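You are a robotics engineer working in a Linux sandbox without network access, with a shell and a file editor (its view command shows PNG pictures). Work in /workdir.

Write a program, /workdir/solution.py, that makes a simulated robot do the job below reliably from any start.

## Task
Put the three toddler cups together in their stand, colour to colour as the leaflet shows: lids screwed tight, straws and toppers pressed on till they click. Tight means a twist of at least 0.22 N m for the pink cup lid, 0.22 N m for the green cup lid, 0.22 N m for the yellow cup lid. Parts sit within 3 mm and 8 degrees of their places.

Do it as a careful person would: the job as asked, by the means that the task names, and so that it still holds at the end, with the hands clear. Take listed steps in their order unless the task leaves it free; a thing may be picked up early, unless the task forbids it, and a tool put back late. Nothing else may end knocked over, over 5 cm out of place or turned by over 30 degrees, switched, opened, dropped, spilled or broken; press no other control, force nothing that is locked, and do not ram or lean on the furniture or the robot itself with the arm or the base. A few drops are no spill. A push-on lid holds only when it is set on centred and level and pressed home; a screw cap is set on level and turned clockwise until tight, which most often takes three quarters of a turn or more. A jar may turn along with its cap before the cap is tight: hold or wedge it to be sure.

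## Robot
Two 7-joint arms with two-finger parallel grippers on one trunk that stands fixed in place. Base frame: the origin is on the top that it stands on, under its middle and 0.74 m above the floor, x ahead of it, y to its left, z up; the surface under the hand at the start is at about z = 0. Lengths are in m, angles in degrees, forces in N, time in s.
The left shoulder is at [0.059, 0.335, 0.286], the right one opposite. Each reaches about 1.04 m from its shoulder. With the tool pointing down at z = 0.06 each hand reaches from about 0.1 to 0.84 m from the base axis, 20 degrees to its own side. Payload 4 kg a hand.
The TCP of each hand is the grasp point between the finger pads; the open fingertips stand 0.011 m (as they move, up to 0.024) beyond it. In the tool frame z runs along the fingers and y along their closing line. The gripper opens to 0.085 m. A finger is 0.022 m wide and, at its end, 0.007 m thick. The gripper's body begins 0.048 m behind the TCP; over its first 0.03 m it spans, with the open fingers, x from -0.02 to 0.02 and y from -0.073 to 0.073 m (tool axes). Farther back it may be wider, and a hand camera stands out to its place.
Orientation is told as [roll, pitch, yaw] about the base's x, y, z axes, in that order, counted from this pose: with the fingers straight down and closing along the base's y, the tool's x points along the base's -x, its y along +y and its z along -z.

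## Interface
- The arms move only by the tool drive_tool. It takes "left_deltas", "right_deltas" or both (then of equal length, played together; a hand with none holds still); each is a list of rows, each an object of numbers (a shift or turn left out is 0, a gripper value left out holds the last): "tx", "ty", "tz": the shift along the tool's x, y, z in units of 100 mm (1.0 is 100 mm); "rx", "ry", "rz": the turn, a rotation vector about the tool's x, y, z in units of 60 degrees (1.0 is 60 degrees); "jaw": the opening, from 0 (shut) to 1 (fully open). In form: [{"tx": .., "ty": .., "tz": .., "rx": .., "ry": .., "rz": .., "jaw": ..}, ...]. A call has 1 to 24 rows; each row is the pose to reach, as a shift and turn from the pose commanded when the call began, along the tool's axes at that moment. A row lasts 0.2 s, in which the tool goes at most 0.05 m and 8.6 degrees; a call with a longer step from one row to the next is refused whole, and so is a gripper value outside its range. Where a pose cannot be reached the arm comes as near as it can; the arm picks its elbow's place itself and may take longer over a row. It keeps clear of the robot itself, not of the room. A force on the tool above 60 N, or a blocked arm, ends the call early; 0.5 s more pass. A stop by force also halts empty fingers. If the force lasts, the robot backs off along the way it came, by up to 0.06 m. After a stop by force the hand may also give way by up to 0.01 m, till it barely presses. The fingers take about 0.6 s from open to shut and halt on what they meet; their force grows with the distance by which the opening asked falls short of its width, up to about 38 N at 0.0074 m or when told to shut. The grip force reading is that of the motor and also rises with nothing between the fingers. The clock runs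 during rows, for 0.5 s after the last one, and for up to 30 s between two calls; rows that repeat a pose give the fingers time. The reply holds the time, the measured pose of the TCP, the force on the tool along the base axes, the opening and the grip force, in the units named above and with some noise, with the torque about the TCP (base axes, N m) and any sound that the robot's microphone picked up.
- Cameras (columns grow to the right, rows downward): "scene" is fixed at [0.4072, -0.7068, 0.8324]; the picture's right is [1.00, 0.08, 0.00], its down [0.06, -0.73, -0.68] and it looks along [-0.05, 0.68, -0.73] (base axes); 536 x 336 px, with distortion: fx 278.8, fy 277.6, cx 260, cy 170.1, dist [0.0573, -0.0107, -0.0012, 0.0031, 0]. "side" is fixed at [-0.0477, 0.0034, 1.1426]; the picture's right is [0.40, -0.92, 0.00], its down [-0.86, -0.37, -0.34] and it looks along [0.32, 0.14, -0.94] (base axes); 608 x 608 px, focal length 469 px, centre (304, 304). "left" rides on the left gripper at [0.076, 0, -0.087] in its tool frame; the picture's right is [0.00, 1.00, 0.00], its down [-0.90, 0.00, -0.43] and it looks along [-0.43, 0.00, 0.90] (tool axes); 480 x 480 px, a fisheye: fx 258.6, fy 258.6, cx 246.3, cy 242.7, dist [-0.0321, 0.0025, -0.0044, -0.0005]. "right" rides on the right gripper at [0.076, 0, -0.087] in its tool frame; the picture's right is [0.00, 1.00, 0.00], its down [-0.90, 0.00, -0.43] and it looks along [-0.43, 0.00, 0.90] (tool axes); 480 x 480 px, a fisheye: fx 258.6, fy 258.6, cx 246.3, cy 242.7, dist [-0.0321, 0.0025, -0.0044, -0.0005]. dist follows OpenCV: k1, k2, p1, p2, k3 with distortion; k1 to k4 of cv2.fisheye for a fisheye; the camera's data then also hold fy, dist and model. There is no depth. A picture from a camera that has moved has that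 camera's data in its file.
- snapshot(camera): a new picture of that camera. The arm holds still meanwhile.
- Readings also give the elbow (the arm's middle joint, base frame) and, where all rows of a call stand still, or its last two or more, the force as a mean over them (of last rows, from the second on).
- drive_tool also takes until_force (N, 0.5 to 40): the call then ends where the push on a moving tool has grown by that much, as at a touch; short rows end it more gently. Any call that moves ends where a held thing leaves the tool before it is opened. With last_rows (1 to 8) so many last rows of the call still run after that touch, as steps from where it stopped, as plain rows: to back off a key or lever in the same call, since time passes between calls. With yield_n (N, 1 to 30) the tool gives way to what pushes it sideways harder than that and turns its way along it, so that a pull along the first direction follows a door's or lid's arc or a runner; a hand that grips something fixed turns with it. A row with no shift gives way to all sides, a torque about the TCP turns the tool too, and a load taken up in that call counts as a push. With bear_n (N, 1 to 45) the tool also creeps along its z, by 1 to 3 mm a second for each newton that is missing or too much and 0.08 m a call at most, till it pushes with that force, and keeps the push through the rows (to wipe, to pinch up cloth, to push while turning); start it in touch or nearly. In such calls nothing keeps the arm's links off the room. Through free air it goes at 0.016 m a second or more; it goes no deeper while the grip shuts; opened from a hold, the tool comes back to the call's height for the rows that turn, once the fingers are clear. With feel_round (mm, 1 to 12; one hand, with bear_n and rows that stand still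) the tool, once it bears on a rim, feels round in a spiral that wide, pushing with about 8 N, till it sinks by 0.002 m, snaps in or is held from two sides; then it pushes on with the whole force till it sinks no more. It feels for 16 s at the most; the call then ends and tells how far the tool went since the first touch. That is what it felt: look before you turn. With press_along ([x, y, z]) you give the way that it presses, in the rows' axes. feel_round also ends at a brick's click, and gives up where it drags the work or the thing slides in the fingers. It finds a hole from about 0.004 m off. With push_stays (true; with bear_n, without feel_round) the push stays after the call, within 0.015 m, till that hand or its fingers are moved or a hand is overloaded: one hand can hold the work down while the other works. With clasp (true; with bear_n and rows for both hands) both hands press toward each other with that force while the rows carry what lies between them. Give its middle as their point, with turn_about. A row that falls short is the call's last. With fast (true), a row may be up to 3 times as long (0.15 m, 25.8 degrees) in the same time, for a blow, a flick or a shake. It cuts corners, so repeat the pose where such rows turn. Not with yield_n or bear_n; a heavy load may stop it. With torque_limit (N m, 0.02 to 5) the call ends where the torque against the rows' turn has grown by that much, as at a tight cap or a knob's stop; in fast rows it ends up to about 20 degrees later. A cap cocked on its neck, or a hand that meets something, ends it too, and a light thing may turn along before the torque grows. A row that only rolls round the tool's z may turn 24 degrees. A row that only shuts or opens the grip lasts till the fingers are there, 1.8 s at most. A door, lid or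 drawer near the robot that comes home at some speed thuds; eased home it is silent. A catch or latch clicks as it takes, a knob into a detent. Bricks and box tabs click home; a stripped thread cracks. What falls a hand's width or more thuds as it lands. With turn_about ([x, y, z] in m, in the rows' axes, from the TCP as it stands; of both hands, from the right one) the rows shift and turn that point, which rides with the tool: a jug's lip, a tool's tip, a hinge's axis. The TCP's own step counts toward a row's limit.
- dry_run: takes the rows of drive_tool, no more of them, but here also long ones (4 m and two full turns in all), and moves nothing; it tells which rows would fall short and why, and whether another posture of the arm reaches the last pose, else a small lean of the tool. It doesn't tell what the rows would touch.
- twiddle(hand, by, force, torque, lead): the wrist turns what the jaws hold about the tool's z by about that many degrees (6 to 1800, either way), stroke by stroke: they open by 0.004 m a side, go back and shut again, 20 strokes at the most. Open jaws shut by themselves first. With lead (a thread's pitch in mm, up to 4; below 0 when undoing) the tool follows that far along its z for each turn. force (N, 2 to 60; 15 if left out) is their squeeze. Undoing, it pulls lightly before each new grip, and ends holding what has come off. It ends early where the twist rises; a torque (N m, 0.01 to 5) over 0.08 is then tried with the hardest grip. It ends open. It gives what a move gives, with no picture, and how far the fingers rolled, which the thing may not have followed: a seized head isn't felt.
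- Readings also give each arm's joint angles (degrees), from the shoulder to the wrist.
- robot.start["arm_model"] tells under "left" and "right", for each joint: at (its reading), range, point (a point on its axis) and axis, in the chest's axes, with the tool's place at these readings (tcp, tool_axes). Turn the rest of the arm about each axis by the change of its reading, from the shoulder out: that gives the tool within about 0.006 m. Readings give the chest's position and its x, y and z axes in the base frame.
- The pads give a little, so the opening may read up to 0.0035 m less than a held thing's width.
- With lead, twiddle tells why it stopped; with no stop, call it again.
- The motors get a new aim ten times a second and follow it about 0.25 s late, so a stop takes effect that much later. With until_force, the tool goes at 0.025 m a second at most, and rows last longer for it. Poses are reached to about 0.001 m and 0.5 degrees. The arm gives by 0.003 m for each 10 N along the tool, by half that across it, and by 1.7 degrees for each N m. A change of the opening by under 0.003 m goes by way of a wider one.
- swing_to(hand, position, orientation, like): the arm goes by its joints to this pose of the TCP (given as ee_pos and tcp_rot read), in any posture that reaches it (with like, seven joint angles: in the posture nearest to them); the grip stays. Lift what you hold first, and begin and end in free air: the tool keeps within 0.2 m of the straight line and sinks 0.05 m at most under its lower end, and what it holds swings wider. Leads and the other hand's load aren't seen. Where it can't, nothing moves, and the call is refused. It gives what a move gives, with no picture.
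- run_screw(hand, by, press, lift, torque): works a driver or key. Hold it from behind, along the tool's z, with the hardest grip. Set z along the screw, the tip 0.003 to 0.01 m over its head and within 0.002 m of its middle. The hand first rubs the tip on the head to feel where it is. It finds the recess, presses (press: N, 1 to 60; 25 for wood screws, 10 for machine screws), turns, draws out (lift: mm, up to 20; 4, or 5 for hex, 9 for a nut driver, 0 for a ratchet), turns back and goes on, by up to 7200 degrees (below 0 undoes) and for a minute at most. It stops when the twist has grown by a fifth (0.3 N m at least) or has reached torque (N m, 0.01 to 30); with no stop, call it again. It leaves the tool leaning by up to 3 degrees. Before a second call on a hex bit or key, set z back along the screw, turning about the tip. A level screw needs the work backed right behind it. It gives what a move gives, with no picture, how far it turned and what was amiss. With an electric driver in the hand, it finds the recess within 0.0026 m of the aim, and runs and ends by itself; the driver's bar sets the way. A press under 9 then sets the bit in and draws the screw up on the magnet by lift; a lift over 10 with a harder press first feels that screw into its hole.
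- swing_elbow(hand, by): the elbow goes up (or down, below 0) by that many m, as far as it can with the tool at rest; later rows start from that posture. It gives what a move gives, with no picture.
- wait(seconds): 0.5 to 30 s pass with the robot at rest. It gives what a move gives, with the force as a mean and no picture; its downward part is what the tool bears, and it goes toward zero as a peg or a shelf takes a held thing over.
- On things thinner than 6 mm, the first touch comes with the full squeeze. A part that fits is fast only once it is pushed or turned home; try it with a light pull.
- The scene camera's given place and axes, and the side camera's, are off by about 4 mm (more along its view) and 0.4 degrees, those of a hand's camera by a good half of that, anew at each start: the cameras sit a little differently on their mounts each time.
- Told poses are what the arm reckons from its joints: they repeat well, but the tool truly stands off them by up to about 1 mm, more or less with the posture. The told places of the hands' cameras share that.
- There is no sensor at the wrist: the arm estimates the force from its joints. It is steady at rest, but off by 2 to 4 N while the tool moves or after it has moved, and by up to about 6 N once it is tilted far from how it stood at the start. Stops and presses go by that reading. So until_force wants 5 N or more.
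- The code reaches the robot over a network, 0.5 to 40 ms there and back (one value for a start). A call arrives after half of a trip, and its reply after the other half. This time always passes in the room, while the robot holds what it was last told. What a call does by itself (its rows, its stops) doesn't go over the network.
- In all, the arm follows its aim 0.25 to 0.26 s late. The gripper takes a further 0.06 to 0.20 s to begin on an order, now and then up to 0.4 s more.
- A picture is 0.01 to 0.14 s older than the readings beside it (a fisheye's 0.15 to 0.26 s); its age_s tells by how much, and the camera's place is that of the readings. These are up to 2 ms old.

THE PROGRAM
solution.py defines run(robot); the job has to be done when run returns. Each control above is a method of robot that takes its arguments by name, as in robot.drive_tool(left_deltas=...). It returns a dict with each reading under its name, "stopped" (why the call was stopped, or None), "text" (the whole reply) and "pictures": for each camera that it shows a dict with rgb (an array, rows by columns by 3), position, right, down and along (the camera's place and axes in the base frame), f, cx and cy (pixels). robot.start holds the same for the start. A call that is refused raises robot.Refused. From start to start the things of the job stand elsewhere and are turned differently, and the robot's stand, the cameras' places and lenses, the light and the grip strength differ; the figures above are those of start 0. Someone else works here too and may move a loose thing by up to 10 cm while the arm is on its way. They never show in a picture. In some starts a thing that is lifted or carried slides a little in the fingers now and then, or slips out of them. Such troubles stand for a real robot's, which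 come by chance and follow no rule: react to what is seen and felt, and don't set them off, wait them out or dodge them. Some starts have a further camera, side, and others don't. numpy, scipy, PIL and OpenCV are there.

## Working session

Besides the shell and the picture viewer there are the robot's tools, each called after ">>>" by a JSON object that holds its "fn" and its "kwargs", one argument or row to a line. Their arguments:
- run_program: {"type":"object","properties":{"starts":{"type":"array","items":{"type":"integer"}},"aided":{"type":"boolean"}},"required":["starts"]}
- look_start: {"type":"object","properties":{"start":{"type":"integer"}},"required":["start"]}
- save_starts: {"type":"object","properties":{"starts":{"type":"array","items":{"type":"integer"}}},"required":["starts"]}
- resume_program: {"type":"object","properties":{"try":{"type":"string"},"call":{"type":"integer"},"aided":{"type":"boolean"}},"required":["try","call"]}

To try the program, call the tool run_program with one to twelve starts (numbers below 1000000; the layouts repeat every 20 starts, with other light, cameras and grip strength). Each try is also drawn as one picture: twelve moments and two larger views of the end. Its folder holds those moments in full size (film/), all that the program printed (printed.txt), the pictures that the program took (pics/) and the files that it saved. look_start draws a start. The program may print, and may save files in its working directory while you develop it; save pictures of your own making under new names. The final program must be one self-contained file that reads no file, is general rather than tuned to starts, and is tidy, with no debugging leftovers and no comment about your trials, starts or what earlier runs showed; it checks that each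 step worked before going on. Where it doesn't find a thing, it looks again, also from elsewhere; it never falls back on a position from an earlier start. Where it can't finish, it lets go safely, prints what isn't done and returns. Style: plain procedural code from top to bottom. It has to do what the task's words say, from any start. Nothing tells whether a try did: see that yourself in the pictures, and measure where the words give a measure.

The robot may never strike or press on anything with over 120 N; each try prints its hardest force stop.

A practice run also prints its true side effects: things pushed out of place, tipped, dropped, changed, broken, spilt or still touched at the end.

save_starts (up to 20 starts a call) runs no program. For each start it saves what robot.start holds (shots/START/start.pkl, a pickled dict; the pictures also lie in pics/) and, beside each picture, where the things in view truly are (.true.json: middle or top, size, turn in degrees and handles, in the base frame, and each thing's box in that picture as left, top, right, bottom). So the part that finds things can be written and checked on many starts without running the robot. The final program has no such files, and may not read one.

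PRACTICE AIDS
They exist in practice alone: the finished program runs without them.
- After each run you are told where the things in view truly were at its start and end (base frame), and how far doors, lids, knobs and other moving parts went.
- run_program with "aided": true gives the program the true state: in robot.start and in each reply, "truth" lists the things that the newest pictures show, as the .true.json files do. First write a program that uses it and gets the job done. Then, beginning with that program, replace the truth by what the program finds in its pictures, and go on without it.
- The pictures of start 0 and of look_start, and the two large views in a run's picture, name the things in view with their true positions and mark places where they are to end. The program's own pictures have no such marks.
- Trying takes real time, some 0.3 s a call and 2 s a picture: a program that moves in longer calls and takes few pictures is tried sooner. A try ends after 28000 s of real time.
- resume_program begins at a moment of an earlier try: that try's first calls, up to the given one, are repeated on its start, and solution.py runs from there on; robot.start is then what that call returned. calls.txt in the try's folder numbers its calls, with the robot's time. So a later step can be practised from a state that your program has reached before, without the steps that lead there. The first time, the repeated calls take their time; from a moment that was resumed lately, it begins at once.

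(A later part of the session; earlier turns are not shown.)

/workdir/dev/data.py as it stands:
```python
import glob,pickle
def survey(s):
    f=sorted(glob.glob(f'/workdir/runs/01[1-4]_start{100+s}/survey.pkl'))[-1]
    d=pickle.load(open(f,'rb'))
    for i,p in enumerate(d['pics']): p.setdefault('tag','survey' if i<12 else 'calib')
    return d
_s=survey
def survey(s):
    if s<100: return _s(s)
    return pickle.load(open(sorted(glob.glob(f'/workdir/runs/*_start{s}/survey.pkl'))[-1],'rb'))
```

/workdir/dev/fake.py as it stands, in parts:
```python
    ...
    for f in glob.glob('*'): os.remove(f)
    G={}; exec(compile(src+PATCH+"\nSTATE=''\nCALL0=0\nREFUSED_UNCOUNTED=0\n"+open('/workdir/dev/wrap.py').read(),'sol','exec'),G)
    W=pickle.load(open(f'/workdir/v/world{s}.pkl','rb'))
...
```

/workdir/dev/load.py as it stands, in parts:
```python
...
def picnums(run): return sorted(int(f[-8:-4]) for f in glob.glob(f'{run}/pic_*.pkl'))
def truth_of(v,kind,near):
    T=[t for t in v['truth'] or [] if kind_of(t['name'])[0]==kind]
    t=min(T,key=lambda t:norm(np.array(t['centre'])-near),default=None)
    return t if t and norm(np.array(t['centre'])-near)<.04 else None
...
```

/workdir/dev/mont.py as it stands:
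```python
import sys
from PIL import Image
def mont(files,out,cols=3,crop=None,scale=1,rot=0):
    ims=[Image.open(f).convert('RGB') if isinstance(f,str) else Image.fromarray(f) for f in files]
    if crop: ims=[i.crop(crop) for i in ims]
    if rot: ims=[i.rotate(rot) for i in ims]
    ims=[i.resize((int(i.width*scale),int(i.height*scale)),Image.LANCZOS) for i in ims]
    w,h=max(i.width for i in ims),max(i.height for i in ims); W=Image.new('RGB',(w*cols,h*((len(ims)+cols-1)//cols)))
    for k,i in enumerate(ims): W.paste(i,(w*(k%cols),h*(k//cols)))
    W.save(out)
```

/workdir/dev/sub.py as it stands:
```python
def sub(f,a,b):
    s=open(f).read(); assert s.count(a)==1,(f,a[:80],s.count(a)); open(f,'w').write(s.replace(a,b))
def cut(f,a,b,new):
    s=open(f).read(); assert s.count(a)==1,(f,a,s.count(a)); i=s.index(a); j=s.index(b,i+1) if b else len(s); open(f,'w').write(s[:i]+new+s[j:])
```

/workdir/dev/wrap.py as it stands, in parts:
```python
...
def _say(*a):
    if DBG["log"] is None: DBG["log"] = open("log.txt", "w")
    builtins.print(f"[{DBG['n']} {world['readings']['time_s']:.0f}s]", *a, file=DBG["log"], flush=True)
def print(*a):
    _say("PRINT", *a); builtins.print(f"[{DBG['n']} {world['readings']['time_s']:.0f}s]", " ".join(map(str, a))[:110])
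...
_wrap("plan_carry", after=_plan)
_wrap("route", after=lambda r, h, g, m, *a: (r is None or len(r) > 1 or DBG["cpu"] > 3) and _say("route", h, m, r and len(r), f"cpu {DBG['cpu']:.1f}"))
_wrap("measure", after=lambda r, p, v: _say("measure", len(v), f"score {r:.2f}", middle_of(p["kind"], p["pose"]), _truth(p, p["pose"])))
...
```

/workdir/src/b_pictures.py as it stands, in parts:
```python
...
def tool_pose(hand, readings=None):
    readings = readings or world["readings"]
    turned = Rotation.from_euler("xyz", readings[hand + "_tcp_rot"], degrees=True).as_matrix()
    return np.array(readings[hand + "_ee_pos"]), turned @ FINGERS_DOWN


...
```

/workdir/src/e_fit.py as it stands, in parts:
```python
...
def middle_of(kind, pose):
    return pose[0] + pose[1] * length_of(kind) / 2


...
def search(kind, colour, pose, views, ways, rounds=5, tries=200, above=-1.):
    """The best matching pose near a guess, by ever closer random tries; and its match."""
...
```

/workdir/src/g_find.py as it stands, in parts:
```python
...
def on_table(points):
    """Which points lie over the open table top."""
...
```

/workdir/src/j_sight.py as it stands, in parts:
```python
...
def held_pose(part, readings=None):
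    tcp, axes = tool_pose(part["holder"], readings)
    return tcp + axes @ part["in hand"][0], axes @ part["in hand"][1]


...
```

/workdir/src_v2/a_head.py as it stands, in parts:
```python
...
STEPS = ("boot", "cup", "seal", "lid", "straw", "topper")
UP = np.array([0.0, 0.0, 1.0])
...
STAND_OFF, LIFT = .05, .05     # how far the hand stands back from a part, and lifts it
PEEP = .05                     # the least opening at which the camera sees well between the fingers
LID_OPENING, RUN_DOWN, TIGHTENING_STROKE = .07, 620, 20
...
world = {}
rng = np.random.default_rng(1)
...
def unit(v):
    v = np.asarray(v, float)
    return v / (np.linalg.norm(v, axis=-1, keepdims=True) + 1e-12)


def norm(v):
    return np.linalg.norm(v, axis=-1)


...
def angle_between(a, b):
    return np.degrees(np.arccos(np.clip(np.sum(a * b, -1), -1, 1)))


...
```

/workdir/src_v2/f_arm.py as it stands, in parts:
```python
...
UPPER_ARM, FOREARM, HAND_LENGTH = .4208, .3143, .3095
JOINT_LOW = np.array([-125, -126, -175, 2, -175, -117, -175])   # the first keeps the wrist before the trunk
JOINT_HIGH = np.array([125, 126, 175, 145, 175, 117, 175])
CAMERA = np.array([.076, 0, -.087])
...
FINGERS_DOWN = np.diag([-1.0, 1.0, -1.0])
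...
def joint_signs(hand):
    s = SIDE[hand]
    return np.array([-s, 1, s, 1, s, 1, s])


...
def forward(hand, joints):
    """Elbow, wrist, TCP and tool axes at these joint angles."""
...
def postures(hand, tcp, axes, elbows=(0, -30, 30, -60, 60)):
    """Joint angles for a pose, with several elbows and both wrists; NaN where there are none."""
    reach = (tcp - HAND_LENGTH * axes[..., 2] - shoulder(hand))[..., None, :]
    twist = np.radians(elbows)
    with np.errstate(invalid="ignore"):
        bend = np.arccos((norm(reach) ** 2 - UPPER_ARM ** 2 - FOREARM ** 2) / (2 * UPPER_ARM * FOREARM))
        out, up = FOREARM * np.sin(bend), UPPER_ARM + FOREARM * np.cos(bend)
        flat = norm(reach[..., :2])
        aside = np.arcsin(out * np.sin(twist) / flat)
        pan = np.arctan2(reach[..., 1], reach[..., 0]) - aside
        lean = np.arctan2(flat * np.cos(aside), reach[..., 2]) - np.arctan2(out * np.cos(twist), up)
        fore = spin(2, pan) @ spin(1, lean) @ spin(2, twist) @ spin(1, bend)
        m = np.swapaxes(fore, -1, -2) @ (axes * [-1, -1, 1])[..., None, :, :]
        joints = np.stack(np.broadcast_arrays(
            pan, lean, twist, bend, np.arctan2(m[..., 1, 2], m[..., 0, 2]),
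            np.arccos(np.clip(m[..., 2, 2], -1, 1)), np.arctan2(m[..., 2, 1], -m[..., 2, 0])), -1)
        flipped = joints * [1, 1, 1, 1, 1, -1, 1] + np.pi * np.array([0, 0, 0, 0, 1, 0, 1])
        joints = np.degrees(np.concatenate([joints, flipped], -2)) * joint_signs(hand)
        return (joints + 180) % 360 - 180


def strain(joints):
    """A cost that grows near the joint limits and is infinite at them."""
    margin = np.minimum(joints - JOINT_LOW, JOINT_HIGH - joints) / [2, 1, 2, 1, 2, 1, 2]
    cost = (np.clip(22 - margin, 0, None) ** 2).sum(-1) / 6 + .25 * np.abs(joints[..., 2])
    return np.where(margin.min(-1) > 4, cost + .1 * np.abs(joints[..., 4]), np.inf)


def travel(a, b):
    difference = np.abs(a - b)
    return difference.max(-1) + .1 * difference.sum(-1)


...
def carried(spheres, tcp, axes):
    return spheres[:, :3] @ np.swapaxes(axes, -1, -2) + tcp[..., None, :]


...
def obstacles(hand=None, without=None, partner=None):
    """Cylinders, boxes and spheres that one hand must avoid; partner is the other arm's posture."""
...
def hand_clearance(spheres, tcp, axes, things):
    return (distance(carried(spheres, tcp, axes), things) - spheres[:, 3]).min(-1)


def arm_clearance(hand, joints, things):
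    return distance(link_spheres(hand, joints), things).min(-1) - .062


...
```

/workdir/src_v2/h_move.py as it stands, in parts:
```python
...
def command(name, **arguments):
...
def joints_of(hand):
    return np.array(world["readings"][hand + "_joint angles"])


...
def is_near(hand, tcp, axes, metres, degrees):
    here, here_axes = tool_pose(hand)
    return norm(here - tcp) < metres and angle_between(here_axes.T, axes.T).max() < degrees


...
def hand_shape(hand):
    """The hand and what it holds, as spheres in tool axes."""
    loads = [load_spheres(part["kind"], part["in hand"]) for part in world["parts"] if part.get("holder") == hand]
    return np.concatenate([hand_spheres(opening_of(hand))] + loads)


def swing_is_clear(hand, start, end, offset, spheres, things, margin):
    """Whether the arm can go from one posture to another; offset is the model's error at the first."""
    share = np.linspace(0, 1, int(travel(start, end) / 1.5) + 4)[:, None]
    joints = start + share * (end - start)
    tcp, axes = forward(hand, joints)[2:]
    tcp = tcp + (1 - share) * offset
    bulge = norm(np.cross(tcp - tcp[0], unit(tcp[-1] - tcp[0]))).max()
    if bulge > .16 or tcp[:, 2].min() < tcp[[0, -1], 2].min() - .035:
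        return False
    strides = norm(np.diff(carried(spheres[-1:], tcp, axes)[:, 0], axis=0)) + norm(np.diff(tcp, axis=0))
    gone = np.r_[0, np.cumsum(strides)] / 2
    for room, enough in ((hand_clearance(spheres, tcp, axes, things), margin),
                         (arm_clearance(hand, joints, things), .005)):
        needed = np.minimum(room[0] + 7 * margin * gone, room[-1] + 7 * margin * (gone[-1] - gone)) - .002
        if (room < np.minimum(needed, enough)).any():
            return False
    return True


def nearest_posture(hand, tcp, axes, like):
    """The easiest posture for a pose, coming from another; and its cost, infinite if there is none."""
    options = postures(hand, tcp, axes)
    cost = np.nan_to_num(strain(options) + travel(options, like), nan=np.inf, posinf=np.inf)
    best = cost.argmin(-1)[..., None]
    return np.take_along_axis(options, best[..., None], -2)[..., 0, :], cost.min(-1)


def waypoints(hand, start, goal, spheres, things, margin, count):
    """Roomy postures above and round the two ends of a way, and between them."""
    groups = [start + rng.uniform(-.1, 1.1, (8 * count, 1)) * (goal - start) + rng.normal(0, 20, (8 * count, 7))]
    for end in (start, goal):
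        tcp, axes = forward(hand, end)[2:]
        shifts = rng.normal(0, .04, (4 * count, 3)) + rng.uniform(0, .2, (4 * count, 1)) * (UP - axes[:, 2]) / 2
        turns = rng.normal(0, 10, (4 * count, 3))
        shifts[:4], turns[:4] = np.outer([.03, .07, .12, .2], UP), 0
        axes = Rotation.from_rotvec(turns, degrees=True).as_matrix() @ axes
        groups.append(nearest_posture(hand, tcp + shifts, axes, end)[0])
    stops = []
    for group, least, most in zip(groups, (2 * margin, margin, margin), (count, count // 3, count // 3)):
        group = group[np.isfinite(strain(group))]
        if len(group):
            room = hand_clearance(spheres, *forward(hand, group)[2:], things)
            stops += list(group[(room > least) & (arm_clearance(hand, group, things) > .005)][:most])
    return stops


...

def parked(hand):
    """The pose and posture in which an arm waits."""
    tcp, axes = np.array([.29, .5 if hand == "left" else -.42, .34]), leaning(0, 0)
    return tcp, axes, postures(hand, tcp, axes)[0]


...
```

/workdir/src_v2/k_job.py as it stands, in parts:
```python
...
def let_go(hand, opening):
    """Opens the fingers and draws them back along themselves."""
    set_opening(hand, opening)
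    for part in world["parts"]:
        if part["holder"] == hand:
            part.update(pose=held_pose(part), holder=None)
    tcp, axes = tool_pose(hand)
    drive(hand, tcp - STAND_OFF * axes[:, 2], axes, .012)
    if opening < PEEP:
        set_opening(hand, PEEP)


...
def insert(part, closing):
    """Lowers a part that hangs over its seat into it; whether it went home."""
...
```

```bash
cd /workdir; cat > /tmp/e1.py <<'EOF'
exec(open('dev/sub.py').read())
f='src/f_arm.py'
sub(f,"JOINT_LOW = np.array([-125, -126, -175, 2, -175, -117, -175])   # the first keeps the wrist before the trunk\n",
"# The first limit keeps the wrist before the trunk; the sixth keeps it from straightening and flipping over.\nJOINT_LOW = np.array([-125, -126, -175, 2, -175, 6, -175])\n")
sub(f,'''with several elbows and both wrists; NaN''','''with several elbows; NaN''')
sub(f,'''        flipped = joints * [1, 1, 1, 1, 1, -1, 1] + np.pi * np.array([0, 0, 0, 0, 1, 0, 1])
        joints = np.degrees(np.concatenate([joints, flipped], -2)) * joint_signs(hand)
        return (joints + 180) % 360 - 180
''','''        return (np.degrees(joints) * joint_signs(hand) + 180) % 360 - 180
''')
f='src/a_head.py'
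sub(f,"PEEP = .05 ","CRUISE = .115                  # above this height the hand passes over anything loose\nPEEP = .05 ")
f='src/h_move.py'
cut(f,"def swing_is_clear(","def nearest_posture(",'''def keeps_aloft(hand, tcp, axes, way):
    """Whether the hand stays high, and a load over the table, except close by the ends of a way."""
    points, ends = carried(way["spheres"], tcp, axes), way["ends"]
    climb = 2 * np.clip(norm((points[..., None, :, :] - ends)[..., :2]) - .03, 0, None)
    lowest = CRUISE + way["spheres"][:, 3]
    if any(part["holder"] == hand for part in world["parts"]):
        lowest = np.where(on_table(tcp)[..., None], lowest, np.inf)
    return (points[..., 2] > np.minimum((ends[..., 2] + climb).min(-2) - .012, lowest)).all(-1) | way["low"]


def swing_is_clear(hand, start, end, offset, way):
    """Whether the arm can go from one posture to another; offset is the model's error at the first."""
    spheres, things, margin = way["spheres"], way["things"], way["margin"]
    share = np.linspace(0, 1, int(travel(start, end) / 1.5) + 4)[:, None]
    joints = start + share * (end - start)
    tcp, axes = forward(hand, joints)[2:]
    tcp = tcp + (1 - share) * offset
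    bulge = norm(np.cross(tcp - tcp[0], unit(tcp[-1] - tcp[0]))).max()
    if bulge > .16 or tcp[:, 2].min() < tcp[[0, -1], 2].min() - .035 or not keeps_aloft(hand, tcp, axes, way).all():
        return False
    strides = norm(np.diff(carried(spheres[-1:], tcp, axes)[:, 0], axis=0)) + norm(np.diff(tcp, axis=0))
    gone = np.r_[0, np.cumsum(strides)] / 2
    for room, enough in ((hand_clearance(spheres, tcp, axes, things), margin),
                         (arm_clearance(hand, joints, things), .005)):
        needed = np.minimum(room[0] + 7 * margin * gone, room[-1] + 7 * margin * (gone[-1] - gone)) - .002
        if (room < np.minimum(needed, enough)).any():
            return False
    return True


''')
cut(f,"def waypoints(","def parked(",'''def waypoints(hand, start, goal, way, count):
    """Roomy postures above and round the two ends of a way, and between them."""
    groups = [start + rng.uniform(-.1, 1.1, (8 * count, 1)) * (goal - start) + rng.normal(0, 20, (8 * count, 7))]
    for end in (start, goal):
        tcp, axes = forward(hand, end)[2:]
        shifts = rng.normal(0, .04, (4 * count, 3)) + rng.uniform(0, .2, (4 * count, 1)) * (UP - axes[:, 2]) / 2
        turns = rng.normal(0, 10, (4 * count, 3))
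        shifts[:4], turns[:4] = np.outer([.03, .07, .12, .2], UP), 0
        axes = Rotation.from_rotvec(turns, degrees=True).as_matrix() @ axes
        groups.append(nearest_posture(hand, tcp + shifts, axes, end)[0])
    stops = []
    for group, margins, most in zip(groups, (2, 1, 1), (count, count // 3, count // 3)):
        group = group[np.isfinite(strain(group))]
        group = group[keeps_aloft(hand, *forward(hand, group)[2:], way)][:3 * most]
        if len(group):
            roomy = hand_clearance(way["spheres"], *forward(hand, group)[2:], way["things"]) > margins * way["margin"]
            stops += list(group[roomy & (arm_clearance(hand, group, way["things"]) > .005)][:most])
    return stops


def route(hand, goal, margin, count, low, direct):
    """Postures to swing through, one after another, from here to the goal; or None."""
    start, spheres = joints_of(hand), hand_shape(hand)
    ends = np.array([carried(spheres, *pose) for pose in (tool_pose(hand), forward(hand, goal)[2:])])
    way = {"spheres": spheres, "things": obstacles(hand), "margin": margin, "ends": ends, "low": low}
    offset = tool_pose(hand)[0] - forward(hand, start)[2]
    if direct and swing_is_clear(hand, start, goal, offset, way):
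        return [goal]
    nodes = np.array([start, goal] + waypoints(hand, start, goal, way, count))
    cost = travel(nodes[:, None], nodes[None]) + 15
    cost[0, 1] = np.inf
    clear = set()
    for _ in range(15 * count):
        before = dijkstra(cost, indices=0, return_predecessors=True)[1]
        path = [1]
        while path[0] > 0:
            path.insert(0, before[path[0]])
        if path[0] < 0:
            return None
        for a, b in zip(path, path[1:]):
            if (a, b) in clear or swing_is_clear(hand, nodes[a], nodes[b], offset * (a == 0), way):
                clear.add((a, b))
            else:
                cost[a, b] = cost[b, a] = np.inf
                break
        else:
            return list(nodes[path[1:]])
    return None


def go(hand, tcp, axes, like=None):
    """Swings the arm to a pose in free air, along a clear way."""
    goal, cost = nearest_posture(hand, tcp, axes, joints_of(hand) if like is None else like)
    if not np.isfinite(cost):
        raise RuntimeError("a pose is out of reach")
    if travel(goal, joints_of(hand)) < 10 and is_near(hand, tcp, axes, .002, 2):
        return
    if hand_clearance(hand_shape(hand), tcp, axes, obstacles(hand)) < -.001:
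        raise RuntimeError("there is no room for the hand")
    direct = True
    for margin, count, low in ((.02, 40, False), (.012, 60, False), (.012, 60, True), (.008, 90, True),
                               (.006, 90, True)):
        path = route(hand, goal, margin, count, low, direct)
        try:
            for joints in path or ():
                position, turned = forward(hand, joints)[2:]
                orientation = Rotation.from_matrix(turned @ FINGERS_DOWN).as_euler("xyz", degrees=True)
                command("swing_to", hand=hand, position=position.tolist(), orientation=orientation.tolist(),
                        like=joints.tolist())
        except world["robot"].Refused:
            direct, path = False, None
        if path:
            return
    raise RuntimeError("there is no clear way for the arm")


''')
sub(f,'part.get("holder") == hand','part["holder"] == hand')
sub('dev/wrap.py','_say("route", h, m, r and','_say("route", h, m, a[1] and "LOW", r and')
EOF
python3 /tmp/e1.py; export OMP_NUM_THREADS=1 OPENBLAS_NUM_THREADS=1; for s in $(seq 0 19); do tail -1 v/fake$s.txt; done > v/fake_v2.txt; cat v/fake_v2.txt; (for s in 0 3 5 8 11 14 17 1 2 4 6 7 9 10 12 13 15 16 18 19; do timeout 400 python3 dev/fake.py $s > v/fake$s.txt 2>&1; done; echo done > v/fakedone) > /dev/null 2>&1 &
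```

```text
    sim 988s swing 371s calls 697 cpu 70s
    sim 984s swing 385s calls 700 cpu 106s
    sim 1039s swing 400s calls 756 cpu 106s
    sim 976s swing 377s calls 686 cpu 89s
--- layout 5
--- layout 6
    sim 943s swing 345s calls 689 cpu 62s
    sim 960s swing 361s calls 680 cpu 52s
    sim 993s swing 375s calls 715 cpu 83s
--- layout 10tail: cannot open 'v/fake0.txt' for reading: No such file or directory
tail: cannot open 'v/fake11.txt' for reading: No such file or directory
tail: cannot open 'v/fake12.txt' for reading: No such file or directory
tail: cannot open 'v/fake13.txt' for reading: No such file or directory
tail: cannot open 'v/fake14.txt' for reading: No such file or directory
tail: cannot open 'v/fake15.txt' for reading: No such file or directory
tail: cannot open 'v/fake16.txt' for reading: No such file or directory
tail: cannot open 'v/fake17.txt' for reading: No such file or directory
tail: cannot open 'v/fake18.txt' for reading: No such file or directory
tail: cannot open 'v/fake19.txt' for reading: No such file or directory
```

```bash
cd /workdir; cat > dev/z1.py <<'EOF'
exec(open('dev/load.py').read())
# collect in-hand samples: (run, worldfile, picnum, kind, truth error)
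S=[]
for run in sorted(glob.glob('runs/01[5-8]_*')):
  N=picnums(run); W=sorted(int(re.search(r'world_(\d+)',g).group(1)) for g in glob.glob(run+'/world_*.pkl'))
  for f in sorted(glob.glob(run+'/world_*_put.pkl')):
    n=int(re.search(r'world_(\d+)',f).group(1)); world.clear(); world.update(pickle.load(open(f,'rb')))
    part=next(p for p in world['parts'] if p['holder'])
    nxt=min([w for w in W if w>n],default=1e9)
    for i,k in enumerate([k for k in N if n<k<=nxt][:2]):
        h,P,r,T=pickle.load(open(f'{run}/pic_{k:04d}.pkl','rb'))
        if h!=part['holder'] or abs(r[h+'_width']-part['width'])>.005: break
        pose=held_pose(part,r); m=middle_of(part['kind'],pose); t=truth_of({'truth':T},part['kind'],m)
        ax=tool_pose(h,r)[1]; a=part['in hand'][1]
        S.append(dict(run=run,f=f,k=k,i=i,kind=part['kind'],lean=np.degrees(np.arctan2(a[0],-a[2])),err=None if not t else (t['centre']-m)@ax,tilt=None if not t else t['tilt']-angle_between(pose[1],UP),tries=part['tries']))
pickle.dump(S,open('v/inhand.pkl','wb'))
for kind in STEPS:
    K=[s for s in S if s['kind']==kind]; E=np.array([s['err'] for s in K if s['err'] is not None])
    print(kind,len(K),len(E),np.median(E,0)*1000,np.percentile(np.abs(E-np.median(E,0)),[50,90],axis=0)*1000, sorted(set(round(s['lean']/15)*15 for s in K)))
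    for s in K:
        if s['err'] is not None and (norm(s['err']-np.median(E,0))>.0025 or abs(s['tilt'])>2.5) and kind!='topper': print('   ',s['run'],s['k'],s['i'],round(s['lean']),np.round(s['err']*1000,1),round(s['tilt'],1))
EOF
python3 dev/z1.py
```

```text
boot 82 82 [-0.132   0.0155 -0.209 ] [[0.3831 0.2528 0.2863]
 [0.9939 0.5592 0.7524]] [-30, -15, 0, 15]
    runs/018_start5 80 0 0 [-0.1 -0.   6.2] 0.9
    runs/018_start5 83 1 0 [ 0.6 -0.1  6.3] -0.4
    runs/018_start5 115 0 0 [-1.4  0.3  4.6] 2.8
    runs/018_start5 118 1 0 [-1.5  0.3  4.9] -4.0
cup 85 85 [-0.2178  0.0023 -0.5046] [[0.7502 0.2454 0.2986]
 [2.2502 0.5171 2.8327]] [-30, -15, 0]
    runs/016_start0 249 0 0 [-0.2  0.1 -4.4] 1.8
    runs/016_start0 252 1 0 [-0.2  0.3 -4.4] 1.6
    runs/016_start0 289 0 0 [-1.3  0.4 -4.6] 1.8
    runs/016_start0 292 1 0 [-1.1  0.3 -4.2] 1.8
    runs/016_start2 353 0 0 [-3.   0.1 -0.7] -0.1
    runs/016_start2 357 1 0 [-3.   0.2 -0.2] 0.4
    runs/016_start4 267 0 0 [-1.2  0.5 -3.7] 1.8
    runs/016_start4 270 1 0 [-1.3  0.6 -3.8] 1.8
    runs/016_start7 207 1 0 [-2.8 -0.1 -1. ] 0.4
    runs/016_start7 308 0 -15 [-2.9  0.5 -0.3] -0.2
    runs/016_start7 312 1 -15 [-3.4 -0.  -0.2] -0.2
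    runs/016_start7 349 0 0 [-2.1 -0.2 -4. ] 3.8
    runs/016_start7 353 1 0 [-2.4  0.1 -5. ] 3.8
    runs/018_start5 274 0 -30 [ 3.3 -0.1  1.8] 0.8
    runs/018_start5 278 1 -30 [ 7.  -0.3  4.9] -1.0
seal 69 69 [ 0.2168  0.0116 -1.6318] [[0.5324 0.3112 0.763 ]
 [1.2141 1.1285 1.4649]] [-75, -60, -45, -30, -15, 15, 30, 45, 60]
    runs/016_start0 373 0 30 [-1.5  0.3  0.6] -0.2
    runs/018_start11 294 0 30 [-0.7 -0.4  1. ] 0.9
    runs/018_start11 298 1 30 [-1.2 -0.1  0.8] 0.8
    runs/018_start3 333 0 60 [-0.5  2.6 -0.4] 3.7
    runs/018_start3 337 1 60 [ 0.1  2.7 -0.7] 3.8
    runs/018_start8 294 0 -75 [-0.1 -3.   2.3] 5.8
    runs/018_start8 297 1 -75 [-0.7 -3.1  2. ] 4.8
lid 68 48 [ 0.098  -0.0777 -0.5026] [[0.3488 0.261  0.2879]
 [0.7978 0.6086 0.5021]] [-15, 0, 15]
straw 106 58 [-0.0602  0.0728 -0.1505] [[0.317  0.2812 0.2017]
 [0.7776 0.6667 0.6511]] [-45, -30, -15, 0, 15, 45]
    runs/016_start7 1390 1 0 [-0.  -0.8  2.5] -0.1
topper 78 52 [-0.1181  0.0435 -8.2487] [[0.327  0.3584 0.4933]
 [1.3677 0.714  6.8191]] [-30, -15, 0, 15]
```

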